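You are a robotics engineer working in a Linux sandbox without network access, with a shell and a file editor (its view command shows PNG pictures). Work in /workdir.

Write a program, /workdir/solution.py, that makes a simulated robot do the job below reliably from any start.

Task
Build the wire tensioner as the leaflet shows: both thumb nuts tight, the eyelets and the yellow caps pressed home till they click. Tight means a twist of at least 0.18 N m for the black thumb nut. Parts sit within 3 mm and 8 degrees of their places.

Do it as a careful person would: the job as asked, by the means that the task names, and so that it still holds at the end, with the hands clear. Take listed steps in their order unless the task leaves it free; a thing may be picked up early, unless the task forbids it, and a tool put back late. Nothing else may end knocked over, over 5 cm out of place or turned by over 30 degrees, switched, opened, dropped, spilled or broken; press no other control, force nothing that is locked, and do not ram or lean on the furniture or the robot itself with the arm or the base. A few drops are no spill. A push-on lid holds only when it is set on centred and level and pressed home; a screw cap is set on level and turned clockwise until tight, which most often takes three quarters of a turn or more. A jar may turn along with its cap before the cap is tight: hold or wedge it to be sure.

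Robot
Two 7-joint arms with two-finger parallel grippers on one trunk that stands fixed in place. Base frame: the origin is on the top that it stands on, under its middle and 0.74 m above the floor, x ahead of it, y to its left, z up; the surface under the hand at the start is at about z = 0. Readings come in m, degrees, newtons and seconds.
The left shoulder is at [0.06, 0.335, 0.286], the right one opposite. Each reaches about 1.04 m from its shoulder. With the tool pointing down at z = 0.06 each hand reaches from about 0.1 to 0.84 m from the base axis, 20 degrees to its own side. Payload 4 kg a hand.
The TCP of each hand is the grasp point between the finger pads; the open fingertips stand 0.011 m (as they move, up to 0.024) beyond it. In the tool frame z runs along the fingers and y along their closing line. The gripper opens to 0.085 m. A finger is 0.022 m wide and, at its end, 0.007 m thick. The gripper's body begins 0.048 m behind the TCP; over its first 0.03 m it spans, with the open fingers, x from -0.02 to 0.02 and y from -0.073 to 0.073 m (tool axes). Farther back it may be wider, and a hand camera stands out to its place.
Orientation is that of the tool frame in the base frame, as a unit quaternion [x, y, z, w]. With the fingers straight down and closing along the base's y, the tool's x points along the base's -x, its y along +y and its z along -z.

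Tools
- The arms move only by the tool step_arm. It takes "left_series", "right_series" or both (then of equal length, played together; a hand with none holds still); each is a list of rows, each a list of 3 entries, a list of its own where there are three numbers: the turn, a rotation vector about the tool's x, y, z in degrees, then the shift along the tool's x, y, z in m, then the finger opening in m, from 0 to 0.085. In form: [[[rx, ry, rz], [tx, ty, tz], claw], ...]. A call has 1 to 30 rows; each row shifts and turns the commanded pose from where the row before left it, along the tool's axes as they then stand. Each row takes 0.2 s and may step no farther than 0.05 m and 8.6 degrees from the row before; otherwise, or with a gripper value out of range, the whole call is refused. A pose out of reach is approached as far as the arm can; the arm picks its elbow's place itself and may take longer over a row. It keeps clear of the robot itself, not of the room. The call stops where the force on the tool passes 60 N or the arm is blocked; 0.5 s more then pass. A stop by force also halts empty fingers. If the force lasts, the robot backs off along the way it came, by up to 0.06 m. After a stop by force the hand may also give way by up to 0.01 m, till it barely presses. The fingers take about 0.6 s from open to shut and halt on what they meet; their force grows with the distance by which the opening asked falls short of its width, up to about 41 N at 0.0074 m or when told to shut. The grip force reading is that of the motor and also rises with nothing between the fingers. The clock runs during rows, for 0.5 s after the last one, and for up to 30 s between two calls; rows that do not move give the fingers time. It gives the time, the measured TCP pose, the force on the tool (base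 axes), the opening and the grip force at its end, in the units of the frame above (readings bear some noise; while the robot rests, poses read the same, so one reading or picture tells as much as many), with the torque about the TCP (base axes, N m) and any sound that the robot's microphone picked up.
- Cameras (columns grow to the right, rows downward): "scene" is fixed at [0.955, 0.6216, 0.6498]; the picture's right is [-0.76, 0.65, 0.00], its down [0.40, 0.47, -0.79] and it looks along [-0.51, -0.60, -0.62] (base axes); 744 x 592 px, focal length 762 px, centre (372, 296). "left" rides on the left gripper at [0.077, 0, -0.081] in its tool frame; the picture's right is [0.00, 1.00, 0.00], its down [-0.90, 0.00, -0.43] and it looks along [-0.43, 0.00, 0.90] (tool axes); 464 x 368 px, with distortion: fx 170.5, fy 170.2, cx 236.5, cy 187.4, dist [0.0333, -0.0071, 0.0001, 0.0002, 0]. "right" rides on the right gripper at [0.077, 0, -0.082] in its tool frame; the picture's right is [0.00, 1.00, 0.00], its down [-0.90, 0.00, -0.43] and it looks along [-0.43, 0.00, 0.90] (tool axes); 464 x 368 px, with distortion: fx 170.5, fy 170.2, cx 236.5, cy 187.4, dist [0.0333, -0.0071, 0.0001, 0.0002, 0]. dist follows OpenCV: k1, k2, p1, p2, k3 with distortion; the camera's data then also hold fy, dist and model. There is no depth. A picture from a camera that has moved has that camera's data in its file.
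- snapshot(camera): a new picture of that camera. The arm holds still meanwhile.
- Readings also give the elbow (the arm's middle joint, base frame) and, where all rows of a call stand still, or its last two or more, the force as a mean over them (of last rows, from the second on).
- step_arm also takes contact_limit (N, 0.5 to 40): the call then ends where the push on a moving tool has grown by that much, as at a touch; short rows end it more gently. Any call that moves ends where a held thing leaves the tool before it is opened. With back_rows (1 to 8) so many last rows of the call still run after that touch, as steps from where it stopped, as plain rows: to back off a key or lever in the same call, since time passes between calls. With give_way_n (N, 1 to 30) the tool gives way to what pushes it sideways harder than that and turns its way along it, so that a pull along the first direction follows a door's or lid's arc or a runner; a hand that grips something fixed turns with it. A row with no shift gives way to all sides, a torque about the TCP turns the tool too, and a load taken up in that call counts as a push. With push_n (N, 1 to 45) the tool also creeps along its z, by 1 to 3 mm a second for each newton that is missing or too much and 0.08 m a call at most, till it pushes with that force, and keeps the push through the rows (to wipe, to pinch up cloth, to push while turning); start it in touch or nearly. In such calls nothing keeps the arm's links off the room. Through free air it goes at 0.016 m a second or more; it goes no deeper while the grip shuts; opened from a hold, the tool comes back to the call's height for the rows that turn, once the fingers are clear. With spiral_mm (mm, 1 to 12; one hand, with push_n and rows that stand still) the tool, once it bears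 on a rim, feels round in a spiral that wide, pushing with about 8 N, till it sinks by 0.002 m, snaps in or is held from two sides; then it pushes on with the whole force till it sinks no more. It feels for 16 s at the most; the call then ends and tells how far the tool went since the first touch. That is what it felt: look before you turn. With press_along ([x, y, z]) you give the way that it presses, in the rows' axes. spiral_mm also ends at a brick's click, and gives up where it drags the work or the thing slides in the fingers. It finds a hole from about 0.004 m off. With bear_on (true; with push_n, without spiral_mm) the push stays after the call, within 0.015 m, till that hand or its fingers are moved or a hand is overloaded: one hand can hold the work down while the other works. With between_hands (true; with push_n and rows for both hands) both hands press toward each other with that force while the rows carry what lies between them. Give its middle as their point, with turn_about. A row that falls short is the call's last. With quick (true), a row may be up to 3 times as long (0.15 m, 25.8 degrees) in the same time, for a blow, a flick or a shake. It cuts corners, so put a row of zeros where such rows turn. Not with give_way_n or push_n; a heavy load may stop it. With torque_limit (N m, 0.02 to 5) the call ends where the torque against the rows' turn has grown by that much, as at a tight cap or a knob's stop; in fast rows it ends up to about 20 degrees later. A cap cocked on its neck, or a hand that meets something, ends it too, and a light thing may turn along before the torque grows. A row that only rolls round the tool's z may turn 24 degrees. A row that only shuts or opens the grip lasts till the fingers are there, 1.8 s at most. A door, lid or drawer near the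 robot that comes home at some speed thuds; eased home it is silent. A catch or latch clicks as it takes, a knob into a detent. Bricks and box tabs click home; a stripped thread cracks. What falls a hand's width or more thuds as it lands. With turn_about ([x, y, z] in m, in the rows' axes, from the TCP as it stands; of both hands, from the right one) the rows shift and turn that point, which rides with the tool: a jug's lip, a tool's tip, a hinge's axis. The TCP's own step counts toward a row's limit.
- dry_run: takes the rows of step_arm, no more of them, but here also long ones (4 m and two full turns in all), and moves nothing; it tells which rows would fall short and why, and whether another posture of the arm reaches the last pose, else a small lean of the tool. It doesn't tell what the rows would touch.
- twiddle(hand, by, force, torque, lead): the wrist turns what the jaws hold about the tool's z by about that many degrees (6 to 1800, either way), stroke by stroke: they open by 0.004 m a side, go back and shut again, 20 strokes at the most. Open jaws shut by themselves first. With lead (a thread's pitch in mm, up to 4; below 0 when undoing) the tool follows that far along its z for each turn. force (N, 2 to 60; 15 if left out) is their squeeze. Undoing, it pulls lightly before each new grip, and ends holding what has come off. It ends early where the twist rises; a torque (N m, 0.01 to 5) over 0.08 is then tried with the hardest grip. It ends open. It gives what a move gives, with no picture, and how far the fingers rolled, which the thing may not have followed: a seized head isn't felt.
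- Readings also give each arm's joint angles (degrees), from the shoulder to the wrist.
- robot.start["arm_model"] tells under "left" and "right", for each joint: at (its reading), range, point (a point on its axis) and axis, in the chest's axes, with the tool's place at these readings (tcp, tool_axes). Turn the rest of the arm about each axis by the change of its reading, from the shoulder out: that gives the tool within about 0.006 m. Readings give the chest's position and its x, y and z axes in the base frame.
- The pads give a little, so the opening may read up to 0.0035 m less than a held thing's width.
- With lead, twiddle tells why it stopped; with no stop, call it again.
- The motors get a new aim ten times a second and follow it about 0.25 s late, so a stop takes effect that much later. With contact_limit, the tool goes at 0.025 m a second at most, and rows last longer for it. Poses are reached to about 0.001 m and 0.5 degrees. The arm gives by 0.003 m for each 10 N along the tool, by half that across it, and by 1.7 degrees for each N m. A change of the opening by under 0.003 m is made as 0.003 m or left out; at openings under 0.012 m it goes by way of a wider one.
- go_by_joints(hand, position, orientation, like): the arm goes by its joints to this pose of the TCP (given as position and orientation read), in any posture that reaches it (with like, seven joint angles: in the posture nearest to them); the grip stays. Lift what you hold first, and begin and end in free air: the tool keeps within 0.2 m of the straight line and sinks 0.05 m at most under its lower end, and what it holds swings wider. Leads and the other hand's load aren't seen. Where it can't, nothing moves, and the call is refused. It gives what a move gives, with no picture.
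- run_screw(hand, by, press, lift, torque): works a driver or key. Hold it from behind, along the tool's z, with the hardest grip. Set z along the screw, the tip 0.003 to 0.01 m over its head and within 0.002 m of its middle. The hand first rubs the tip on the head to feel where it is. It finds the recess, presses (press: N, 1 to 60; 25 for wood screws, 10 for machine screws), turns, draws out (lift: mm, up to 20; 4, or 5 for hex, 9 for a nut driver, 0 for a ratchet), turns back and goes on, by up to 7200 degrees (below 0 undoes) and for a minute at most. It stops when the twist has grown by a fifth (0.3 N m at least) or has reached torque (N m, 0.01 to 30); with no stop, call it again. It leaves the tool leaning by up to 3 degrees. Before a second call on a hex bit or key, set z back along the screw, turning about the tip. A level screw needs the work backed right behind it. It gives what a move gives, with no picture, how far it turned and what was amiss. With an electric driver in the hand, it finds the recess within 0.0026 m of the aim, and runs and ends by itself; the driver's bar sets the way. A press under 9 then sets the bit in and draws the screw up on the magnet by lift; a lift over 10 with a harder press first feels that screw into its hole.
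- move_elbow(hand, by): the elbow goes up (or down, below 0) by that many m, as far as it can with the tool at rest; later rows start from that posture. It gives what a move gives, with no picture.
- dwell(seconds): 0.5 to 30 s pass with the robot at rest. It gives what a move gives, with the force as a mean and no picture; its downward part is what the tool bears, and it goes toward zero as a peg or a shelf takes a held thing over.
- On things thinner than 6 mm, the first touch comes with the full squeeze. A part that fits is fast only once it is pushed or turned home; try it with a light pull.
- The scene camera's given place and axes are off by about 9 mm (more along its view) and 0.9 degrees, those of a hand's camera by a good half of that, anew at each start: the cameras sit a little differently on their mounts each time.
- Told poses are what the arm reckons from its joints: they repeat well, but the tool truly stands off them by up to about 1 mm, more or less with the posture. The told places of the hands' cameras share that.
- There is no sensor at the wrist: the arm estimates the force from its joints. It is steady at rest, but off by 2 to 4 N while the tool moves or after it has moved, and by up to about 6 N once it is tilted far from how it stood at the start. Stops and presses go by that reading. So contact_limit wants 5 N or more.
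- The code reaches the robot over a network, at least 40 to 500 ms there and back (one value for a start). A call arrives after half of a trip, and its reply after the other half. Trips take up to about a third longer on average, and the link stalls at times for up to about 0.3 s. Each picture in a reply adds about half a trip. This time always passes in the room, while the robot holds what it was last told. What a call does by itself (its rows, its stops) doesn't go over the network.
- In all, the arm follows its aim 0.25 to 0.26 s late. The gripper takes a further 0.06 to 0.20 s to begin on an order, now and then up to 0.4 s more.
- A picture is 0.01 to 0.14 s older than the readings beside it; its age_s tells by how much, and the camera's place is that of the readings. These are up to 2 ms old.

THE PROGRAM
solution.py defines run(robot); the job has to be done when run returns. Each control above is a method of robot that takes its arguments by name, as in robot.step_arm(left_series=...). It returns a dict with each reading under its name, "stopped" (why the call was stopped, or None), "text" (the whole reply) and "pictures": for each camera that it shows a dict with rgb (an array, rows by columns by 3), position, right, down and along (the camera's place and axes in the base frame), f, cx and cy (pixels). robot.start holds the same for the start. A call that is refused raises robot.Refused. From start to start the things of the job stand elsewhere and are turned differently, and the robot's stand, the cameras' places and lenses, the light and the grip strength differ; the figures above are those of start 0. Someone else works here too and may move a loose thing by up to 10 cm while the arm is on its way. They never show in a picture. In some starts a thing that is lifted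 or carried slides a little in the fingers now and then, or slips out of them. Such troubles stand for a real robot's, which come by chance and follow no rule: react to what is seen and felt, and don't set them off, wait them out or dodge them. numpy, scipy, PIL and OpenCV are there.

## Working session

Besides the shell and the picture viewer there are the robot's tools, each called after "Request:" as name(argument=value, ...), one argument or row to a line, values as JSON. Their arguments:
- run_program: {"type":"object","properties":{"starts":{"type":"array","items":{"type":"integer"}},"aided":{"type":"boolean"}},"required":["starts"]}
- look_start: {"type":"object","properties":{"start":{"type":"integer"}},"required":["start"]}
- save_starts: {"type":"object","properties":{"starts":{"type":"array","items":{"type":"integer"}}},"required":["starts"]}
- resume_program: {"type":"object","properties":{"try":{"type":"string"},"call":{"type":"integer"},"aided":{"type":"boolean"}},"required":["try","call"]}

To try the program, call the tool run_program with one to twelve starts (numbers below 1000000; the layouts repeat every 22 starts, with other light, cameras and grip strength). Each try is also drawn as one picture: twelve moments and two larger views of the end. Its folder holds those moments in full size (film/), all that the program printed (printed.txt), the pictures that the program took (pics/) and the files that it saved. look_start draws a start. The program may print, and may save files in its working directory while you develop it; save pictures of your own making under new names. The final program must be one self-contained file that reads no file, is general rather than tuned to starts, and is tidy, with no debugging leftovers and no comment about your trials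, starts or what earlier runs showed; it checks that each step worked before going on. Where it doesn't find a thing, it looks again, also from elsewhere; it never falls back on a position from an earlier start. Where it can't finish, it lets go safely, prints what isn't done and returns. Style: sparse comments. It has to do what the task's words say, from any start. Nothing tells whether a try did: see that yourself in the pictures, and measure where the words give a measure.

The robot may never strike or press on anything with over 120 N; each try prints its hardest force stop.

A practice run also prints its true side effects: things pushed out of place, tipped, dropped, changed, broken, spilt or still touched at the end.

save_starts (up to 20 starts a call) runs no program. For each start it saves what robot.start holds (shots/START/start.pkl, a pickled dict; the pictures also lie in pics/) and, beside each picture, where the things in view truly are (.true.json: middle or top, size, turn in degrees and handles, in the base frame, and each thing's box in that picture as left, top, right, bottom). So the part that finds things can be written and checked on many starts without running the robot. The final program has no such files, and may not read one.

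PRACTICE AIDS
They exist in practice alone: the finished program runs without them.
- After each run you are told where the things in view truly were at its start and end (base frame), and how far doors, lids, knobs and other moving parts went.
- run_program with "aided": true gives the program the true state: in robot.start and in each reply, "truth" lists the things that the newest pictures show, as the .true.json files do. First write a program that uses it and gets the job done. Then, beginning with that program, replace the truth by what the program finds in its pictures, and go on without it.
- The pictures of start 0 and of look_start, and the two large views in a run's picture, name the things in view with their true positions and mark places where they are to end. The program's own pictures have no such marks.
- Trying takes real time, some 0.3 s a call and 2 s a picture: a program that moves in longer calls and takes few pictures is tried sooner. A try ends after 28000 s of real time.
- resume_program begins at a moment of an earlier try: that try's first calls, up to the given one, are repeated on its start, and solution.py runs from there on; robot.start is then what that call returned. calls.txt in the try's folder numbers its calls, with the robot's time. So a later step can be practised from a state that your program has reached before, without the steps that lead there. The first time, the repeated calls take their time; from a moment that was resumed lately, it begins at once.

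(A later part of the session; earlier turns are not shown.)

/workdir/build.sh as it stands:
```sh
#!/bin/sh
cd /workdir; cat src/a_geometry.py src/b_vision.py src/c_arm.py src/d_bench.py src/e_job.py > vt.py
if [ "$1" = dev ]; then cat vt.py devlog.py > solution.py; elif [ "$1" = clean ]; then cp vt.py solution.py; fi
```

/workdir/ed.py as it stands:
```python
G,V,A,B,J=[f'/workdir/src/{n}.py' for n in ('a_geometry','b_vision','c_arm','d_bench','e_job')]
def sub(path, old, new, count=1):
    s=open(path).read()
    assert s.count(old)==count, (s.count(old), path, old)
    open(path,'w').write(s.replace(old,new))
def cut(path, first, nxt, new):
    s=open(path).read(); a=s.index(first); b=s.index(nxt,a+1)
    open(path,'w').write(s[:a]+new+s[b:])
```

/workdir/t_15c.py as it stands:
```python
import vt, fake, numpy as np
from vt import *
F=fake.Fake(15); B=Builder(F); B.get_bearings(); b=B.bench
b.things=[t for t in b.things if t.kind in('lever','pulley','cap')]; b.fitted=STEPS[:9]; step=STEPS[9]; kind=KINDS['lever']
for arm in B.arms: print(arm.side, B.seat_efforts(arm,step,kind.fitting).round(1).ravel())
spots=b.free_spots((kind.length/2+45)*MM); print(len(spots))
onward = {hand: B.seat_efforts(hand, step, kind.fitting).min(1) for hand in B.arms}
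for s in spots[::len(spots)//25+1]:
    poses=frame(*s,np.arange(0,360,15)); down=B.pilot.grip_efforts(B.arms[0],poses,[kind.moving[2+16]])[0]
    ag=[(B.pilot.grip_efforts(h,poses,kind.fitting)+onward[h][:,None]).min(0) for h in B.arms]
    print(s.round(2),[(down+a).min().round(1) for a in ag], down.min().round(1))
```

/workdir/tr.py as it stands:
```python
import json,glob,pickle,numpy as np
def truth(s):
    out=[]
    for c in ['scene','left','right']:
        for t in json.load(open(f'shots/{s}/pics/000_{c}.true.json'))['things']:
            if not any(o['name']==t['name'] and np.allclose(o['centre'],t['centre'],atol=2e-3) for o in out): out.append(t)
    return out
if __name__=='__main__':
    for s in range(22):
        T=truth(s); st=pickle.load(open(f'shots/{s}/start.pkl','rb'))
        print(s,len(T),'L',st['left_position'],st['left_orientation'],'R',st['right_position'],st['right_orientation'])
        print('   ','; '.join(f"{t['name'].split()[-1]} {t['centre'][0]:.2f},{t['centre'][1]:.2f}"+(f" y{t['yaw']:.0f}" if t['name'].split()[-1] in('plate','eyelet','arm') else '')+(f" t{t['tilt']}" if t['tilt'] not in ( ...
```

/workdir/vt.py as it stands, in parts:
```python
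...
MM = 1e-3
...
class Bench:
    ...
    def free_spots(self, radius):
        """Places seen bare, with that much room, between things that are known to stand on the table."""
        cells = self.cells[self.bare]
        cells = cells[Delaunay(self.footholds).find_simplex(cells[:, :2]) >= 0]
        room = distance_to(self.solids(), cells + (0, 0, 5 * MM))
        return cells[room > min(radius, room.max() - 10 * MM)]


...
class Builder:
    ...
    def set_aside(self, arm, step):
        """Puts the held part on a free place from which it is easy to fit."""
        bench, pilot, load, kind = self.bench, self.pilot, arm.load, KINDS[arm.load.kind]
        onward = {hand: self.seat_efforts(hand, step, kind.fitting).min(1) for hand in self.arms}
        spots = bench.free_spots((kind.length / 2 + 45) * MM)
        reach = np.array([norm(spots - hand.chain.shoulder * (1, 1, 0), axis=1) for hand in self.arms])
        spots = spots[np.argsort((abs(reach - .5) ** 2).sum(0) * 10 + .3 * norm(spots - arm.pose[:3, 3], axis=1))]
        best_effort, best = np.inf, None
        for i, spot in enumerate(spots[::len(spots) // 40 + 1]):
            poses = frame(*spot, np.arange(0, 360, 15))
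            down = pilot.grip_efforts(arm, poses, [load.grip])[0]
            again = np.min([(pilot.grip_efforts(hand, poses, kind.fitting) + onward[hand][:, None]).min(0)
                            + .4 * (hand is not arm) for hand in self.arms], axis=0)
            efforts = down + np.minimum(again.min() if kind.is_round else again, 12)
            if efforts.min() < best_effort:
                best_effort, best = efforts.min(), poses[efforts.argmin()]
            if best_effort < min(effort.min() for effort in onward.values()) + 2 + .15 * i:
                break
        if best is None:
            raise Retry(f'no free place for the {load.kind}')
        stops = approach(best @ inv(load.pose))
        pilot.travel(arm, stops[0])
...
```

```bash
cd /workdir && python - <<'E'
from ed import *
sub(J,"spots = bench.free_spots((kind.length / 2 + 45) * MM)","spots = bench.free_spots((kind.length / 2 + 25) * MM)")
sub(J,"np.minimum(again.min() if kind.is_round else again, 12)","np.minimum(again.min() if kind.is_round else again, 12 + i)")
E
./build.sh dev; (LOG=1 timeout 300 python fake.py 15 > l15.txt 2>&1 &  python t_15c.py; wait);  awk '/STEP dancer/{c++} c>=1 && c<=2' l15.txt | cut -c1-170 | grep "pick\|aside\|!!\|RESULT" | head -30
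```

```text
   * go_by_joints
left [inf inf]
right [1.  1.7]
14
[ 0.2  -0.25  0.  ] [np.float64(inf), np.float64(inf)] 0.2
[ 0.17 -0.22  0.  ] [np.float64(inf), np.float64(inf)] 0.1
[0.3  0.35 0.  ] [np.float64(inf), np.float64(3.6)] 1.6
[0.22 0.38 0.  ] [np.float64(inf), np.float64(inf)] inf
[0.25 0.38 0.  ] [np.float64(inf), np.float64(inf)] 2.8
[0.27 0.38 0.  ] [np.float64(inf), np.float64(inf)] 2.1
[0.3  0.38 0.  ] [np.float64(inf), np.float64(inf)] 1.5
[0.22 0.4  0.  ] [np.float64(inf), np.float64(inf)] inf
[0.25 0.4  0.  ] [np.float64(inf), np.float64(inf)] 2.6
[0.27 0.4  0.  ] [np.float64(inf), np.float64(inf)] 1.9
[0.3 0.4 0. ] [np.float64(inf), np.float64(inf)] 1.4
[0.2  0.43 0.  ] [np.float64(inf), np.float64(inf)] inf
[0.22 0.43 0.  ] [np.float64(inf), np.float64(inf)] 3.0
[0.25 0.43 0.  ] [np.float64(inf), np.float64(inf)] 2.3
[341 870s]   pick left lever (49.9,-156.8,0.0 y-138.1) (50,-157,26 h-138 t0) aside e5.0 s0.83 w0.80
[358 904s]   aside (325,175,106 h15 t0)
[358 904s]   pick right lever (324.9,175.1,0.0 y15.0) (307,170,26 h15 t0) direct e2.0 s0.81 w0.98
[375 929s]   pick right pulley (353.2,-94.9,0.0 y0.0) (353,-95,25 h45 t0) direct e3.6 s0.88 w0.99
[397 957s]   pick right pulley (230.2,-119.0,0.0 y0.0) (234,-115,27 h45 t-30) aside e3.6 s0.91 w0.99
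[411 975s]   aside (350,-24,102 h90 t-30)
[411 975s]   pick right pulley (350.1,-50.0,0.0 y0.0) (350,-50,25 h45 t0) direct e2.3 s0.94 w1.00
[427 994s]   pick right cap (269.1,98.0,0.0 y0.0) (269,98,26 h60 t0) direct e2.0 s0.88 w0.81
[447 1015s]   pick right cap (372.0,9.2,0.0 y0.0) (372,9,26 h45 t0) direct e2.0 s0.94 w0.88
[467 1037s]   pick right cap (330.1,-178.9,0.0 y0.0) (336,-179,28 h0 t-30) aside e4.0 s0.97 w0.80
[484 1063s]   aside (343,26,103 h105 t-30)
[484 1063s]   pick right cap (350.0,-0.0,0.0 y0.0) (350,-0,26 h45 t0) direct e2.2 s0.94 w0.98
[510 1099s] !! the tensioner is built
   RESULT 15 ok t 1099 calls 510 pics 97 cpu 71 []
```

```bash
cd /workdir && ./build.sh dev && mkdir -p bg && cp vt.py fake.py tr.py bg/ && ln -sfn ../shots bg/shots && cd bg && (TROUBLE=1 nohup python fake.py 0 1 2 3 4 5 6 7 8 9 10 11 12 13 14 15 16 17 18 19 20 21 > tr1.txt 2>&1 &) ; sleep 2
```

```text
(no output)
```

Request:
run_program(
  starts=[45,47,48,50,51,52,53,99,57,58,59,60],
)

```text
start 45: the program ran to its end; ended at 1151 s after 565 calls; force stops 0; side effects: none; picture: runs/028_start45/film.png
truly, at the start (base frame, m): tensioner plate middle [0.295, 0.1, 0.029], turned -90.0 degrees; steel pressure disc middle [0.435, 0.176, 0.004], turned -158.0 degrees; white wiper pad middle [0.121, 0.131, 0.005], turned 15.0 degrees; white wiper pad middle [0.489, 0.397, 0.005], turned -39.0 degrees; steel pressure disc middle [0.091, 0.203, 0.004], turned 168.0 degrees; tension wheel middle [0.217, 0.344, 0.008], turned -173.0 degrees; orange dancer arm middle [0.231, -0.269, 0.016], turned 177.0 degrees; pink guide pulley middle [0.444, -0.285, 0.006], turned -130.0 degrees; pink guide pulley middle [0.465, -0.145, 0.006], turned 60.0 degrees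; black thumb nut middle [0.327, 0.299, 0.008], turned -24.0 degrees; black thumb nut middle [0.403, 0.316, 0.008], turned 42.0 degrees; yellow retaining cap middle [0.276, -0.116, 0.007], turned 60.0 degrees; yellow retaining cap middle [0.495, 0.092, 0.007], turned -30.0 degrees; yellow retaining cap middle [0.112, 0.054, 0.007], turned -131.0 degrees; red wire eyelet middle [0.45, 0.195, 0.012], turned 45.0 degrees; red wire eyelet middle [0.426, -0.214, 0.007], turned 58.0 degrees
truly, at the end (base frame, m): tensioner plate middle [0.296, 0.1, 0.029], turned -90.0 degrees; steel pressure disc middle [0.262, 0.175, 0.018], turned -145.0 degrees; tension wheel middle [0.326, 0.112, 0.022], turned 171.0 degrees; orange dancer arm middle [0.307, 0.015, 0.028], turned -146.0 degrees; pink guide pulley middle [0.27, -0.01, 0.029], turned -83.0 degrees; pink guide pulley middle [0.254, 0.07, 0.02], turned 90.0 degrees; black thumb nut middle [0.326, 0.112, 0.039], turned 105.0 degrees; yellow retaining cap middle [0.27, -0.009, 0.042], turned -13.0 degrees; yellow retaining cap middle [0.254, 0.07, 0.033], turned -13.0 degrees; yellow retaining cap middle [0.341, 0.038, 0.029], turned -148.0 degrees; red wire eyelet middle [0.346, -0.033, 0.023], turned -91.0 degrees
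[143] the eyelet needs another grip
[1151] the tensioner is built

start 47: the program ran to its end; ended at 1119 s after 590 calls; force stops 0; side effects: none; picture: runs/028_start47/film.png
truly, at the start (base frame, m): tensioner plate middle [0.295, 0.0, 0.029], turned -90.0 degrees; steel pressure disc middle [0.319, 0.24, 0.004], turned -68.0 degrees; white wiper pad middle [0.404, 0.215, 0.005], turned -62.0 degrees; white wiper pad middle [0.491, -0.019, 0.005], turned -174.0 degrees; steel pressure disc middle [0.256, 0.255, 0.004], turned 64.0 degrees; tension wheel middle [0.463, 0.14, 0.008], turned -2.0 degrees; orange dancer arm middle [0.18, -0.301, 0.016], turned 99.0 degrees; pink guide pulley middle [0.419, -0.011, 0.006], turned -104.0 degrees; pink guide pulley middle [0.345, -0.321, 0.006], turned -124.0 degrees; black thumb nut middle [0.139, -0.004, 0.008], turned -46.0 degrees; black thumb nut middle [0.157, 0.1, 0.008], turned 95.0 degrees; yellow retaining cap middle [0.368, -0.246, 0.007], turned -169.0 degrees; yellow retaining cap middle [0.396, -0.128, 0.007], turned -68.0 degrees; yellow retaining cap middle [0.269, -0.301, 0.007], turned -122.0 degrees; red wire eyelet middle [0.42, 0.062, 0.007], turned 99.0 degrees; red wire eyelet middle [0.519, -0.241, 0.007], turned 160.0 degrees
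truly, at the end (base frame, m): tensioner plate middle [0.294, 0.0, 0.029], turned -90.0 degrees; steel pressure disc middle [0.259, 0.075, 0.018], turned -52.0 degrees; white wiper pad middle [0.259, 0.075, 0.027], turned -62.0 degrees; white wiper pad middle [0.259, 0.075, 0.037], turned -152.0 degrees; steel pressure disc middle [0.259, 0.076, 0.046], turned 48.0 degrees; tension wheel middle [0.324, 0.012, 0.022], turned -1.0 degrees; orange dancer arm middle [0.306, -0.085, 0.028], turned -145.0 degrees; pink guide pulley middle [0.27, -0.11, 0.029], turned -175.0 degrees; pink guide pulley middle [0.253, -0.03, 0.02], turned -124.0 degrees; black thumb nut middle [0.324, 0.012, 0.039], turned 9.0 degrees; black thumb nut middle [0.259, 0.075, 0.058], turned -29.0 degrees; yellow retaining cap middle [0.252, -0.03, 0.033], turned -170.0 degrees; yellow retaining cap middle [0.27, -0.11, 0.042], turned -136.0 degrees; yellow retaining cap middle [0.34, -0.062, 0.029], turned -108.0 degrees; red wire eyelet middle [0.259, 0.132, 0.024], turned -90.0 degrees; red wire eyelet middle [0.345, -0.132, 0.023], turned 90.0 degrees
[545] the thumb nut over the discs is not tight
[861] the fingers missed the lever
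[865] the lever is not where it was
[865] no clear way for the left arm
[1119] the tensioner is built

start 48: the program ran to its end; ended at 972 s after 568 calls; force stops 0; side effects: none; picture: runs/028_start48/film.png
truly, at the start (base frame, m): tensioner plate middle [0.295, 0.0, 0.029], turned -90.0 degrees; steel pressure disc middle [0.418, 0.365, 0.004], turned -22.0 degrees; white wiper pad middle [0.163, 0.308, 0.005], turned 61.0 degrees; white wiper pad middle [0.26, 0.324, 0.005], turned 103.0 degrees; steel pressure disc middle [0.189, 0.206, 0.004], turned -160.0 degrees; tension wheel middle [0.513, 0.15, 0.008], turned 14.0 degrees; orange dancer arm middle [0.11, 0.028, 0.016], turned -121.0 degrees; pink guide pulley middle [0.121, -0.157, 0.006], turned 2.0 degrees; pink guide pulley middle [0.465, 0.012, 0.006], turned -53.0 degrees; black thumb nut middle [0.166, 0.145, 0.008], turned -29.0 degrees; black thumb nut middle [0.366, -0.218, 0.008], turned -117.0 degrees; yellow retaining cap middle [0.136, -0.287, 0.007], turned 33.0 degrees; yellow retaining cap middle [0.281, -0.306, 0.007], turned -97.0 degrees; yellow retaining cap middle [0.401, -0.268, 0.007], turned -138.0 degrees; red wire eyelet middle [0.178, 0.078, 0.007], turned 102.0 degrees; red wire eyelet middle [0.437, -0.191, 0.007], turned 174.0 degrees
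truly, at the end (base frame, m): tensioner plate middle [0.295, 0.0, 0.029], turned -90.0 degrees; steel pressure disc middle [0.26, 0.076, 0.046], turned 70.0 degrees; tension wheel middle [0.325, 0.012, 0.022], turned 15.0 degrees; orange dancer arm middle [0.306, -0.084, 0.028], turned -148.0 degrees; pink guide pulley middle [0.269, -0.107, 0.029], turned -38.0 degrees; pink guide pulley middle [0.253, -0.03, 0.02], turned -68.0 degrees; black thumb nut middle [0.26, 0.075, 0.058], turned -80.0 degrees; black thumb nut middle [0.325, 0.012, 0.039], turned -100.0 degrees; yellow retaining cap middle [0.269, -0.107, 0.042], turned 22.0 degrees; yellow retaining cap middle [0.253, -0.03, 0.033], turned -82.0 degrees; yellow retaining cap middle [0.34, -0.062, 0.029], turned -138.0 degrees; red wire eyelet middle [0.26, 0.132, 0.023], turned 91.0 degrees; red wire eyelet middle [0.345, -0.132, 0.023], turned 90.0 degrees
[972] the tensioner is built

start 50: the program ran to its end; ended at 1149 s after 685 calls; force stops 0; side effects: none; picture: runs/028_start50/film.png
truly, at the start (base frame, m): tensioner plate middle [0.3, -0.022, 0.029], turned -102.0 degrees; steel pressure disc middle [0.353, 0.288, 0.004], turned 14.0 degrees; white wiper pad middle [0.155, 0.131, 0.005], turned -37.0 degrees; white wiper pad middle [0.291, 0.347, 0.005], turned 96.0 degrees; steel pressure disc middle [0.478, 0.233, 0.004], turned -176.0 degrees; tension wheel middle [0.402, 0.37, 0.008], turned -169.0 degrees; orange dancer arm middle [0.208, -0.289, 0.016], turned -156.0 degrees; pink guide pulley middle [0.148, -0.043, 0.006], turned 102.0 degrees; pink guide pulley middle [0.463, -0.147, 0.006], turned 170.0 degrees; black thumb nut middle [0.529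, 0.22, 0.008], turned 90.0 degrees; black thumb nut middle [0.282, 0.254, 0.008], turned 96.0 degrees; yellow retaining cap middle [0.497, 0.019, 0.007], turned -119.0 degrees; yellow retaining cap middle [0.529, -0.019, 0.007], turned -32.0 degrees; yellow retaining cap middle [0.347, -0.314, 0.007], turned -81.0 degrees; red wire eyelet middle [0.464, -0.229, 0.007], turned -56.0 degrees; red wire eyelet middle [0.505, -0.091, 0.007], turned 20.0 degrees
truly, at the end (base frame, m): tensioner plate middle [0.3, -0.022, 0.029], turned -102.0 degrees; steel pressure disc middle [0.28, 0.059, 0.018], turned 19.0 degrees; white wiper pad middle [0.281, 0.059, 0.027], turned -42.0 degrees; white wiper pad middle [0.281, 0.058, 0.037], turned 142.0 degrees; steel pressure disc middle [0.281, 0.059, 0.046], turned -142.0 degrees; tension wheel middle [0.332, -0.017, 0.022], turned -105.0 degrees; orange dancer arm middle [0.293, -0.107, 0.028], turned -159.0 degrees; pink guide pulley middle [0.252, -0.122, 0.029], turned -178.0 degrees; pink guide pulley middle [0.253, -0.043, 0.02], turned 155.0 degrees; black thumb nut middle [0.281, 0.059, 0.058], turned 165.0 degrees; black thumb nut middle [0.332, -0.016, 0.039], turned 68.0 degrees; yellow retaining cap middle [0.253, -0.043, 0.033], turned -146.0 degrees; yellow retaining cap middle [0.252, -0.122, 0.042], turned -53.0 degrees; yellow retaining cap middle [0.331, -0.092, 0.029], turned -78.0 degrees; red wire eyelet middle [0.322, -0.161, 0.023], turned 79.0 degrees; red wire eyelet middle [0.293, 0.114, 0.023], turned 80.0 degrees
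[875] the fingers missed the pulley
[907] the plate is not where it was
[993] the plate is not where it was
[1059] the plate is not where it was
[1148] the tensioner is built

start 51: the program ran to its end; ended at 1009 s after 587 calls; force stops 0; side effects: none; picture: runs/028_start51/film.png
truly, at the start (base frame, m): tensioner plate middle [0.445, 0.216, 0.029], turned -45.0 degrees; steel pressure disc middle [0.565, -0.029, 0.004], turned 16.0 degrees; white wiper pad middle [0.721, 0.116, 0.005], turned 51.0 degrees; white wiper pad middle [0.725, -0.019, 0.005], turned 63.0 degrees; steel pressure disc middle [0.799, 0.206, 0.004], turned 28.0 degrees; tension wheel middle [0.266, -0.155, 0.008], turned 72.0 degrees; orange dancer arm middle [0.161, 0.032, 0.016], turned -65.0 degrees; pink guide pulley middle [0.428, -0.003, 0.006], turned 134.0 degrees; pink guide pulley middle [0.17, -0.077, 0.006], turned -30.0 degrees; black thumb nut middle [0.651, 0.045, 0.008], turned 32.0 degrees; black thumb nut middle [0.556, -0.118, 0.008], turned 116.0 degrees; yellow retaining cap middle [0.091, 0.005, 0.007], turned 21.0 degrees; yellow retaining cap middle [0.22, -0.009, 0.007], turned -145.0 degrees; yellow retaining cap middle [0.404, -0.132, 0.007], turned 50.0 degrees; red wire eyelet middle [0.494, -0.117, 0.007], turned -4.0 degrees; red wire eyelet middle [0.505, -0.061, 0.007], turned 17.0 degrees
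truly, at the end (base frame, m): tensioner plate middle [0.445, 0.216, 0.029], turned -45.0 degrees; tension wheel middle [0.457, 0.246, 0.022], turned 117.0 degrees; orange dancer arm middle [0.511, 0.163, 0.028], turned -103.0 degrees; pink guide pulley middle [0.436, 0.165, 0.02], turned 149.0 degrees; pink guide pulley middle [0.501, 0.121, 0.029], turned -43.0 degrees; black thumb nut middle [0.458, 0.246, 0.039], turned 62.0 degrees; yellow retaining cap middle [0.502, 0.121, 0.042], turned 87.0 degrees; yellow retaining cap middle [0.52, 0.204, 0.029], turned -98.0 degrees; yellow retaining cap middle [0.436, 0.165, 0.033], turned 126.0 degrees; red wire eyelet middle [0.573, 0.158, 0.023], turned -46.0 degrees; leaflet middle [0.535, -0.317, 0.133], turned 177.0 degrees
[831] the lever is not where it was
[1008] the tensioner is built

start 52: the program ran to its end; ended at 1215 s after 755 calls; force stops 0; side effects: none; picture: runs/028_start52/film.png
truly, at the start (base frame, m): tensioner plate middle [0.245, 0.15, 0.029], turned -90.0 degrees; steel pressure disc middle [0.036, 0.234, 0.004], turned 176.0 degrees; white wiper pad middle [0.169, 0.376, 0.005], turned -160.0 degrees; white wiper pad middle [0.301, 0.425, 0.005], turned 149.0 degrees; steel pressure disc middle [0.372, 0.184, 0.004], turned -166.0 degrees; tension wheel middle [0.381, 0.453, 0.008], turned 48.0 degrees; orange dancer arm middle [0.288, -0.104, 0.016], turned 123.0 degrees; pink guide pulley middle [0.279, -0.241, 0.006], turned 148.0 degrees; pink guide pulley middle [0.058, -0.085, 0.006], turned -3.0 degrees; black thumb nut middle [0.493, 0.167, 0.008], turned -84.0 degrees; black thumb nut middle [0.423, -0.056, 0.008], turned -34.0 degrees; yellow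 retaining cap middle [0.462, 0.114, 0.007], turned 18.0 degrees; yellow retaining cap middle [0.434, 0.176, 0.007], turned -16.0 degrees; yellow retaining cap middle [0.345, 0.136, 0.007], turned -69.0 degrees; red wire eyelet middle [0.079, 0.125, 0.007], turned -114.0 degrees; red wire eyelet middle [0.16, -0.071, 0.007], turned -120.0 degrees
truly, at the end (base frame, m): tensioner plate middle [0.245, 0.15, 0.029], turned -90.0 degrees; steel pressure disc middle [0.21, 0.225, 0.046], turned -49.0 degrees; white wiper pad middle [0.21, 0.225, 0.027], turned -121.0 degrees; white wiper pad middle [0.21, 0.225, 0.037], turned 132.0 degrees; steel pressure disc middle [0.21, 0.226, 0.018], turned -151.0 degrees; tension wheel middle [0.275, 0.162, 0.022], turned 17.0 degrees; orange dancer arm middle [0.256, 0.064, 0.028], turned -144.0 degrees; pink guide pulley middle [0.203, 0.12, 0.02], turned -136.0 degrees; pink guide pulley middle [0.22, 0.039, 0.029], turned 78.0 degrees; black thumb nut middle [0.275, 0.162, 0.039], turned -84.0 degrees; black thumb nut middle [0.21, 0.225, 0.058], turned -85.0 degrees; yellow retaining cap middle [0.29, 0.088, 0.029], turned 20.0 degrees; yellow retaining cap middle [0.203, 0.12, 0.033], turned 7.0 degrees; yellow retaining cap middle [0.22, 0.038, 0.042], turned 26.0 degrees; red wire eyelet middle [0.295, 0.018, 0.023], turned -90.0 degrees; red wire eyelet middle [0.209, 0.282, 0.023], turned -90.0 degrees
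[130] the fingers missed the eyelet
[136] the eyelet is not where it was
[1215] not done: cap over the plate pulley

start 53: the program ran to its end; ended at 1153 s after 694 calls; force stops 0; side effects: none; picture: runs/028_start53/film.png
truly, at the start (base frame, m): tensioner plate middle [0.245, 0.1, 0.029], turned -90.0 degrees; steel pressure disc middle [0.178, 0.305, 0.004], turned -104.0 degrees; white wiper pad middle [0.464, 0.16, 0.005], turned -174.0 degrees; white wiper pad middle [0.21, 0.459, 0.005], turned -97.0 degrees; steel pressure disc middle [0.242, 0.335, 0.004], turned 67.0 degrees; tension wheel middle [0.341, 0.337, 0.008], turned -179.0 degrees; orange dancer arm middle [0.107, 0.102, 0.016], turned -105.0 degrees; pink guide pulley middle [0.377, -0.212, 0.006], turned -123.0 degrees; pink guide pulley middle [0.386, 0.086, 0.006], turned -141.0 degrees; black thumb nut middle [0.476, 0.328, 0.008], turned -161.0 degrees; black thumb nut middle [0.477, 0.044, 0.008], turned 159.0 degrees; yellow retaining cap middle [0.405, 0.2, 0.007], turned 146.0 degrees; yellow retaining cap middle [0.25, -0.158, 0.007], turned -49.0 degrees; yellow retaining cap middle [0.129, -0.152, 0.007], turned -78.0 degrees; red wire eyelet middle [0.1, 0.005, 0.007], turned 111.0 degrees; red wire eyelet middle [0.177, -0.11, 0.007], turned -103.0 degrees
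truly, at the end (base frame, m): tensioner plate middle [0.247, 0.1, 0.029], turned -90.0 degrees; steel pressure disc middle [0.212, 0.175, 0.046], turned 15.0 degrees; white wiper pad middle [0.213, 0.175, 0.027], turned 180.0 degrees; white wiper pad middle [0.213, 0.175, 0.037], turned -37.0 degrees; steel pressure disc middle [0.213, 0.175, 0.018], turned 66.0 degrees; tension wheel middle [0.277, 0.112, 0.022], turned 77.0 degrees; orange dancer arm middle [0.257, 0.014, 0.028], turned -146.0 degrees; pink guide pulley middle [0.204, 0.07, 0.02], turned -168.0 degrees; pink guide pulley middle [0.221, -0.01, 0.029], turned 171.0 degrees; black thumb nut middle [0.277, 0.111, 0.039], turned -72.0 degrees; black thumb nut middle [0.212, 0.175, 0.058], turned 148.0 degrees; yellow retaining cap middle [0.205, 0.07, 0.033], turned 153.0 degrees; yellow retaining cap middle [0.291, 0.037, 0.029], turned -21.0 degrees; yellow retaining cap middle [0.221, -0.01, 0.042], turned -77.0 degrees; red wire eyelet middle [0.296, -0.033, 0.023], turned -91.0 degrees; red wire eyelet middle [0.213, 0.232, 0.023], turned -91.0 degrees
[255] that is no pad
[1153] the tensioner is built

start 99: the program ran to its end; ended at 1042 s after 583 calls; force stops 0; side effects: none; picture: runs/028_start99/film.png
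truly, at the start (base frame, m): tensioner plate middle [0.45, 0.055, 0.029], turned -180.0 degrees; steel pressure disc middle [0.514, -0.15, 0.004], turned -68.0 degrees; white wiper pad middle [0.675, 0.058, 0.005], turned -124.0 degrees; white wiper pad middle [0.66, -0.077, 0.005], turned -31.0 degrees; steel pressure disc middle [0.698, 0.207, 0.004], turned -180.0 degrees; tension wheel middle [0.554, -0.077, 0.008], turned -6.0 degrees; orange dancer arm middle [0.16, 0.168, 0.016], turned -150.0 degrees; pink guide pulley middle [0.251, 0.094, 0.006], turned -50.0 degrees; pink guide pulley middle [0.194, 0.001, 0.006], turned -73.0 degrees; black thumb nut middle [0.754, 0.009, 0.008], turned 72.0 degrees; black thumb nut middle [0.822, 0.099, 0.008], turned -39.0 degrees; yellow retaining cap middle [0.25, -0.058, 0.007], turned -165.0 degrees; yellow retaining cap middle [0.33, 0.24, 0.007], turned 75.0 degrees; yellow retaining cap middle [0.39, 0.157, 0.007], turned -174.0 degrees; red wire eyelet middle [0.427, 0.222, 0.007], turned 111.0 degrees; red wire eyelet middle [0.627, -0.156, 0.007], turned 51.0 degrees
truly, at the end (base frame, m): tensioner plate middle [0.451, 0.056, 0.029], turned -180.0 degrees; steel pressure disc middle [0.526, 0.092, 0.018], turned -37.0 degrees; white wiper pad middle [0.525, 0.092, 0.037], turned -116.0 degrees; white wiper pad middle [0.525, 0.092, 0.027], turned -34.0 degrees; steel pressure disc middle [0.526, 0.092, 0.046], turned 166.0 degrees; tension wheel middle [0.463, 0.026, 0.022], turned 9.0 degrees; orange dancer arm middle [0.365, 0.045, 0.028], turned 125.0 degrees; pink guide pulley middle [0.42, 0.098, 0.02], turned -65.0 degrees; pink guide pulley middle [0.34, 0.08, 0.029], turned -23.0 degrees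; black thumb nut middle [0.525, 0.092, 0.058], turned -34.0 degrees; black thumb nut middle [0.463, 0.026, 0.039], turned -157.0 degrees; yellow retaining cap middle [0.34, 0.08, 0.042], turned -144.0 degrees; yellow retaining cap middle [0.42, 0.098, 0.033], turned 61.0 degrees; yellow retaining cap middle [0.389, 0.011, 0.029], turned 157.0 degrees; red wire eyelet middle [0.582, 0.092, 0.023], turned -180.0 degrees; red wire eyelet middle [0.319, 0.005, 0.023], turned 180.0 degrees
[149] the eyelet in the IN slot has not stayed on
[1042] the tensioner is built

start 57: the program ran to its end; ended at 1693 s after 978 calls; force stops 0; side effects: none; picture: runs/028_start57/film.png
truly, at the start (base frame, m): tensioner plate middle [0.295, -0.05, 0.029], turned -90.0 degrees; steel pressure disc middle [0.448, -0.014, 0.004], turned 139.0 degrees; white wiper pad middle [0.297, 0.226, 0.005], turned -11.0 degrees; white wiper pad middle [0.49, 0.202, 0.005], turned 94.0 degrees; steel pressure disc middle [0.304, 0.305, 0.004], turned 35.0 degrees; tension wheel middle [0.383, 0.295, 0.008], turned -105.0 degrees; orange dancer arm middle [0.186, -0.418, 0.016], turned 89.0 degrees; pink guide pulley middle [0.339, -0.318, 0.006], turned -44.0 degrees; pink guide pulley middle [0.044, -0.148, 0.006], turned -153.0 degrees; black thumb nut middle [0.091, 0.126, 0.008], turned -58.0 degrees; black thumb nut middle [0.42, 0.11, 0.008], turned 59.0 degrees; yellow retaining cap middle [0.522, -0.229, 0.007], turned -173.0 degrees; yellow retaining cap middle [0.151, -0.259, 0.007], turned 155.0 degrees; yellow retaining cap middle [0.253, -0.422, 0.007], turned -147.0 degrees; red wire eyelet middle [0.5, -0.298, 0.007], turned -151.0 degrees;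 red wire eyelet middle [0.15, 0.061, 0.007], turned -32.0 degrees
truly, at the end (base frame, m): tensioner plate middle [0.295, -0.05, 0.029], turned -90.0 degrees; steel pressure disc middle [0.369, 0.014, 0.016], turned 163.0 degrees; white wiper pad middle [0.26, 0.025, 0.027], turned 1.0 degrees; white wiper pad middle [0.26, 0.025, 0.037], turned 124.0 degrees; steel pressure disc middle [0.26, 0.025, 0.018], turned 17.0 degrees; tension wheel middle [0.383, 0.295, 0.008], turned -105.0 degrees; orange dancer arm middle [0.186, -0.418, 0.016], turned 89.0 degrees; pink guide pulley middle [0.339, -0.318, 0.006], turned -44.0 degrees; pink guide pulley middle [0.044, -0.148, 0.006], turned -153.0 degrees; black thumb nut middle [0.091, 0.126, 0.008], turned -58.0 degrees; black thumb nut middle [0.42, 0.11, 0.008], turned 59.0 degrees; yellow retaining cap middle [0.522, -0.229, 0.007], turned -173.0 degrees; yellow retaining cap middle [0.151, -0.259, 0.007], turned 155.0 degrees; yellow retaining cap middle [0.253, -0.422, 0.007], turned -147.0 degrees; red wire eyelet middle [0.345, -0.182, 0.023], turned 90.0 degrees
[328] the disc slipped out of the fingers
[422] found no disc that can be taken and fitted
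[520] found no disc that can be taken and fitted
[617] found no disc that can be taken and fitted
[720] found no disc that can be taken and fitted
[817] found no disc that can be taken and fitted
[866] no clear way for the left arm
[886] the disc is not where it was
[998] found no disc that can be taken and fitted
[1080] that is no disc
[1169] found no disc that can be taken and fitted
[1276] found no disc that can be taken and fitted
[1394] found no disc that can be taken and fitted
[1492] found no disc that can be taken and fitted
[1570] found no disc that can be taken and fitted
[1684] found no disc that can be taken and fitted
[1693] not done: upper steel disc, tension wheel, thumb nut over the discs, thumb nut over the wheel, dancer arm, pulley on the plate, pulley on the dancer arm, cap over the plate pulley, cap on the pivot, cap on the dancer arm

start 58: the program ran to its end; ended at 2477 s after 676 calls; force stops 0; side effects: none; picture: runs/028_start58/film.png
truly, at the start (base frame, m): tensioner plate middle [0.45, -0.055, 0.029], turned 0.0 degrees; steel pressure disc middle [0.151, 0.114, 0.004], turned 105.0 degrees; white wiper pad middle [0.382, 0.057, 0.005], turned 167.0 degrees; white wiper pad middle [0.424, 0.144, 0.005], turned 154.0 degrees; steel pressure disc middle [0.194, -0.16, 0.004], turned 58.0 degrees; tension wheel middle [0.208, 0.02, 0.008], turned 175.0 degrees; orange dancer arm middle [0.72, -0.27, 0.016], turned 44.0 degrees; pink guide pulley middle [0.517, 0.166, 0.006], turned -19.0 degrees; pink guide pulley middle [0.719, 0.042, 0.006], turned 129.0 degrees; black thumb nut middle [0.26, 0.124, 0.008], turned 110.0 degrees; black thumb nut middle [0.432, -0.215, 0.008], turned -164.0 degrees;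 yellow retaining cap middle [0.613, 0.131, 0.007], turned 112.0 degrees; yellow retaining cap middle [0.441, 0.054, 0.007], turned -121.0 degrees; yellow retaining cap middle [0.89, 0.046, 0.007], turned -71.0 degrees; red wire eyelet middle [0.709, 0.173, 0.007], turned 87.0 degrees; red wire eyelet middle [0.359, 0.114, 0.007], turned -32.0 degrees
truly, at the end (base frame, m): tensioner plate middle [0.45, -0.055, 0.029], turned -1.0 degrees; steel pressure disc middle [0.375, -0.089, 0.046], turned 72.0 degrees; white wiper pad middle [0.375, -0.089, 0.027], turned 180.0 degrees; white wiper pad middle [0.375, -0.089, 0.037], turned 147.0 degrees; steel pressure disc middle [0.375, -0.089, 0.018], turned 88.0 degrees; tension wheel middle [0.439, -0.025, 0.022], turned 163.0 degrees; orange dancer arm middle [0.535, -0.046, 0.028], turned -58.0 degrees; pink guide pulley middle [0.48, -0.097, 0.02], turned -36.0 degrees; pink guide pulley middle [0.557, -0.082, 0.029], turned 161.0 degrees; black thumb nut middle [0.439, -0.025, 0.039], turned 92.0 degrees; black thumb nut middle [0.375, -0.089, 0.058], turned 173.0 degrees; yellow retaining cap middle [0.48, -0.097, 0.033], turned 21.0 degrees; yellow retaining cap middle [0.513, -0.011, 0.029], turned -122.0 degrees; yellow retaining cap middle [0.558, -0.083, 0.042], turned 19.0 degrees; red wire eyelet middle [0.318, -0.089, 0.023], turned -2.0 degrees; red wire eyelet middle [0.583, -0.006, 0.023], turned 178.0 degrees
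[943] the thumb nut over the wheel is not tight
[1229] the thumb nut over the wheel is not tight
[1519] the thumb nut over the wheel is not tight
[1809] the thumb nut over the wheel is not tight
[2102] the thumb nut over the wheel is not tight
[2477] the tensioner is built

start 59: the program ran to its end; ended at 1218 s after 667 calls; force stops 0; side effects: none; picture: runs/028_start59/film.png
truly, at the start (base frame, m): tensioner plate middle [0.158, 0.116, 0.029], turned 86.0 degrees; steel pressure disc middle [0.192, 0.366, 0.004], turned 87.0 degrees; white wiper pad middle [0.019, 0.213, 0.005], turned -34.0 degrees; white wiper pad middle [0.109, 0.436, 0.005], turned 151.0 degrees; steel pressure disc middle [0.288, 0.438, 0.004], turned 134.0 degrees; tension wheel middle [0.358, 0.111, 0.008], turned -85.0 degrees; orange dancer arm middle [0.05, -0.157, 0.016], turned -138.0 degrees; pink guide pulley middle [0.353, -0.095, 0.006], turned -145.0 degrees; pink guide pulley middle [0.23, -0.119, 0.006], turned -126.0 degrees; black thumb nut middle [-0.035, 0.315, 0.008], turned 29.0 degrees; black thumb nut middle [0.31, 0.199, 0.008], turned 75.0 degrees; yellow retaining cap middle [0.372, 0.008, 0.007], turned 36.0 degrees; yellow retaining cap middle [0.33, -0.179, 0.007], turned -127.0 degrees; yellow retaining cap middle [0.269, 0.098, 0.007], turned -110.0 degrees; red wire eyelet middle [0.161, -0.088, 0.007], turned -40.0 degrees; red wire eyelet middle [0.31, 0.262, 0.007], turned -128.0 degrees
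truly, at the end (base frame, m): tensioner plate middle [0.157, 0.116, 0.029], turned 86.0 degrees; steel pressure disc middle [0.187, 0.038, 0.046], turned 145.0 degrees; white wiper pad middle [0.187, 0.038, 0.027], turned -154.0 degrees; white wiper pad middle [0.187, 0.038, 0.037], turned 112.0 degrees; steel pressure disc middle [0.186, 0.038, 0.018], turned 116.0 degrees; tension wheel middle [0.126, 0.106, 0.022], turned -58.0 degrees; orange dancer arm middle [0.152, 0.201, 0.028], turned 30.0 degrees; pink guide pulley middle [0.201, 0.143, 0.02], turned -121.0 degrees; pink guide pulley middle [0.19, 0.223, 0.029], turned -50.0 degrees; black thumb nut middle [0.126, 0.106, 0.039], turned -139.0 degrees; black thumb nut middle [0.186, 0.038, 0.058], turned 53.0 degrees; yellow retaining cap middle [0.117, 0.181, 0.029], turned 47.0 degrees; yellow retaining cap middle [0.19, 0.223, 0.042], turned -20.0 degrees; yellow retaining cap middle [0.201, 0.142, 0.033], turned -130.0 degrees; red wire eyelet middle [0.117, 0.251, 0.023], turned -94.0 degrees; red wire eyelet middle [0.182, -0.019, 0.023], turned 86.0 degrees
[157] no clear way for the left arm
[1218] the tensioner is built

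start 60: the program ran to its end; ended at 203 s after 155 calls; force stops 0; side effects: none; picture: runs/028_start60/film.png
truly, at the start (base frame, m): tensioner plate middle [0.452, 0.172, 0.029], turned -11.0 degrees; steel pressure disc middle [0.762, 0.156, 0.004], turned 45.0 degrees; white wiper pad middle [0.836, 0.184, 0.005], turned 11.0 degrees; white wiper pad middle [0.538, -0.032, 0.005], turned 71.0 degrees; steel pressure disc middle [0.437, -0.023, 0.004], turned 142.0 degrees; tension wheel middle [0.721, 0.012, 0.008], turned 88.0 degrees; orange dancer arm middle [0.075, 0.106, 0.016], turned -122.0 degrees; pink guide pulley middle [0.287, -0.034, 0.006], turned -131.0 degrees; pink guide pulley middle [0.149, 0.117, 0.006], turned 20.0 degrees; black thumb nut middle [0.515, -0.086, 0.008], turned 175.0 degrees; black thumb nut middle [0.743, -0.077, 0.008], turned -47.0 degrees; yellow retaining cap middle [0.397, -0.15, 0.007], turned 38.0 degrees; yellow retaining cap middle [0.273, 0.038, 0.007], turned 4.0 degrees; yellow retaining cap middle [0.205, -0.051, 0.007], turned 171.0 degrees; red wire eyelet middle [0.605, -0.11, 0.007], turned 47.0 degrees; red wire eyelet middle [0.607, 0.008, 0.007], turned 71.0 degrees
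truly, at the end (base frame, m): tensioner plate middle [0.452, 0.172, 0.029], turned -11.0 degrees; steel pressure disc middle [0.762, 0.156, 0.004], turned 45.0 degrees; white wiper pad middle [0.836, 0.184, 0.005], turned 11.0 degrees; white wiper pad middle [0.538, -0.032, 0.005], turned 71.0 degrees; steel pressure disc middle [0.437, -0.023, 0.004], turned 142.0 degrees; tension wheel middle [0.721, 0.012, 0.008], turned 88.0 degrees; orange dancer arm middle [0.075, 0.106, 0.016], turned -122.0 degrees; pink guide pulley middle [0.287, -0.034, 0.006], turned -131.0 degrees; pink guide pulley middle [0.149, 0.117, 0.006], turned 20.0 degrees; black thumb nut middle [0.515, -0.086, 0.008], turned 175.0 degrees; black thumb nut middle [0.743, -0.077, 0.008], turned -47.0 degrees; yellow retaining cap middle [0.397, -0.15, 0.007], turned 38.0 degrees; yellow retaining cap middle [0.273, 0.038, 0.007], turned 4.0 degrees; yellow retaining cap middle [0.205, -0.051, 0.007], turned 171.0 degrees; red wire eyelet middle [0.425, 0.049, 0.007], turned 135.0 degrees; red wire eyelet middle [0.316, 0.163, 0.023], turned -11.0 degrees
[150] no clear way for the right arm
[167] found no eyelet that can be taken and fitted
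[172] found no eyelet that can be taken and fitted
[174] found no eyelet that can be taken and fitted
[176] found no eyelet that can be taken and fitted
[178] found no eyelet that can be taken and fitted
[180] found no eyelet that can be taken and fitted
[182] found no eyelet that can be taken and fitted
[184] found no eyelet that can be taken and fitted
[186] found no eyelet that can be taken and fitted
[188] found no eyelet that can be taken and fitted
[190] found no eyelet that can be taken and fitted
[192] found no eyelet that can be taken and fitted
[194] found no eyelet that can be taken and fitted
[197] found no eyelet that can be taken and fitted
[199] found no eyelet that can be taken and fitted
[203] not done: eyelet in the OUT slot, lower steel disc, lower pad, upper pad, upper steel disc, tension wheel, thumb nut over the discs, thumb nut over the wheel, dancer arm, pulley on the plate, pulley on the dancer arm, cap over the plate pulley, cap on the pivot, cap on the dancer arm
```

```bash
cd /workdir; cat bg/tr1.txt | grep RESULT; echo; awk '/STEP eyelet in the OUT/{c++} c>=1 && c<=4' runs/028_start60/log.txt | cut -c1-220 | head -50; grep BEARINGS runs/028_start60/log.txt
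```

```text
   RESULT 0 ok t 975 calls 429 pics 83 cpu 34 []
   RESULT 1 ok t 1082 calls 490 pics 91 cpu 45 []
   RESULT 2 ok t 910 calls 409 pics 75 cpu 48 []
   RESULT 3 ok t 975 calls 446 pics 84 cpu 33 []
   RESULT 4 ok t 937 calls 417 pics 80 cpu 37 []
   RESULT 5 ok t 939 calls 404 pics 79 cpu 35 []
   RESULT 6 ok t 1015 calls 454 pics 86 cpu 32 []
   RESULT 7 ok t 981 calls 438 pics 85 cpu 31 []
   RESULT 8 ok t 1115 calls 506 pics 95 cpu 36 []
   RESULT 9 ok t 1060 calls 484 pics 91 cpu 40 []
   RESULT 10 ok t 965 calls 426 pics 81 cpu 51 []
   RESULT 11 ok t 899 calls 389 pics 76 cpu 30 []
   RESULT 12 ok t 1076 calls 490 pics 90 cpu 38 []
   RESULT 13 ok t 991 calls 462 pics 84 cpu 32 []
   RESULT 14 ok t 980 calls 439 pics 82 cpu 33 []
   RESULT 15 ok t 1153 calls 534 pics 100 cpu 63 []
   RESULT 16 ok t 997 calls 442 pics 85 cpu 41 []
   RESULT 17 ok t 1069 calls 498 pics 95 cpu 37 []
   RESULT 18 ok t 986 calls 446 pics 86 cpu 31 []
   RESULT 19 ok t 1047 calls 475 pics 90 cpu 52 []
   RESULT 20 ok t 961 calls 427 pics 79 cpu 29 []
   RESULT 21 ok t 1000 calls 443 pics 84 cpu 34 []

[50 98s] STEP eyelet in the OUT slot real 99
[51 99s]   pick right eyelet (600.9,-111.3,0.0 y45.5) (598,-114,25 h45 t0) aside e4.1 s0.83 w0.84
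[52 103s]   flew right (599,-114,103 h46 t0) [24, 47, 4, 73, -4, 60, 27]
[54 105s]   flew right (602,-112,51 h46 t-0) [24, 52, 4, 74, -4, 54, 27]
[55 108s]     feel free [-0.2 -0.5 -0.1] F 1.4
[57 111s]   took (604.8,-110.0,0.0 y46.3) s0.81 op 21.9 in hand [-0.   0.   0.3]
[58 114s]   flew right (453,47,105 h135 t-0) [34, 44, -18, 82, 15, 56, 80]
[60 116s]   flew right (453,48,51 h135 t0) [34, 49, -17, 84, 16, 50, 79]
[61 119s]     feel free [0.3 0.9 0.5] F 2.0
[61 119s]     let go, part at (450.3,51.0,-0.5 y135.3)
[64 123s]   flew right (452,48,107 h135 t-1) [35, 44, -16, 81, 14, 57, 80]
[65 123s]   aside (452,48,107 h135 t-1)
[65 123s]   pick right eyelet (450.5,50.2,0.0 y134.3) (460,41,27 h-46 t-35) direct e2.3 s0.80 w0.88
[66 130s]   flew right (477,23,100 h-46 t-35) [28, 53, 11, 74, -42, 75, -47]
[68 132s]   flew right (459,42,52 h-45 t-35) [30, 56, 9, 77, -43, 69, -45]
[69 135s]     feel free [-0.7  0.2 -0.3] F 1.6
[72 138s]   took (450.0,50.4,0.0 y134.8) s0.91 op 21.9 in hand [ 0.3  0.  -0.3]
[74 144s]     move_elbow {'by': 0.2} (571.7,197.9,115.9 y-11.8) F [-0.5, -0.7, -0.2] op 0.0219 q [66, 61, 12, 55, 34, 56, -90] []
[74 144s]   flew right (572,198,116 h-12 t40) [66, 61, 12, 55, 34, 56, -90]
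[75 144s]     plate (453.3,169.4,-12.4 y-12.2) [] uncovered 0 lever 
[77 150s]     go_by_joints {} (572.8,195.0,219.8 y-12.3) F [-1.1, 0.6, -0.4] op 0.0219 q [66, 56, 2, 58, 59, 66, -103] []
[77 150s] !! no clear way for the right arm
[77 150s] STEP eyelet in the OUT slot real 153
[79 159s]     move_elbow {'by': 0.2} (449.6,24.3,101.0 y-44.7) F [1.4, 0.4, 0.8] op 0.0219 q [22, 50, -3, 80, -33, 68, -52] []
[79 159s]   flew right (450,24,101 h-45 t-35) [22, 50, -3, 80, -33, 68, -52]
[81 161s]   flew right (435,41,53 h-45 t-35) [24, 54, -4, 83, -34, 60, -50]
[82 164s]     feel free [-0.2 -0.8  1. ] F 5.6
[82 164s]     let go, part at (424.8,49.2,-0.0 y135.0)
[85 167s]   flew right (450,25,100 h-45 t-35) [22, 50, -3, 80, -33, 68, -52]
[86 167s]   aside (450,25,100 h-45 t-35)
[86 167s] !! found no eyelet that can be taken and fitted
[86 167s] STEP eyelet in the OUT slot real 172
[87 172s]   flew right (474,11,261 h40 t0) [34, 34, -10, 69, 6, 78, -3]
[88 172s] !! found no eyelet that can be taken and fitted
[88 172s] STEP eyelet in the OUT slot real 176
[89 174s]   flew right (474,11,259 h40 t-0) [34, 34, -10, 69, 6, 78, -4]
[90 174s] !! found no eyelet that can be taken and fitted
[21 45s] BEARINGS (511.8,-232.6,0.0 y-88.4) eyelet 605,6; disc 761,153; pad 536,-34; pulley 150,121; cap 273,43; lever 74,112; cap 217,-41; cap 394,-146; pad 145,114; disc 434,-20; pulley 286,-30; nut 512,-86; eyelet 601,-111; pad 840,179; wheel 718,11; plain 612,442; plain 353,-76; nut 739,-78; cap 490,492; plain 508,472
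```

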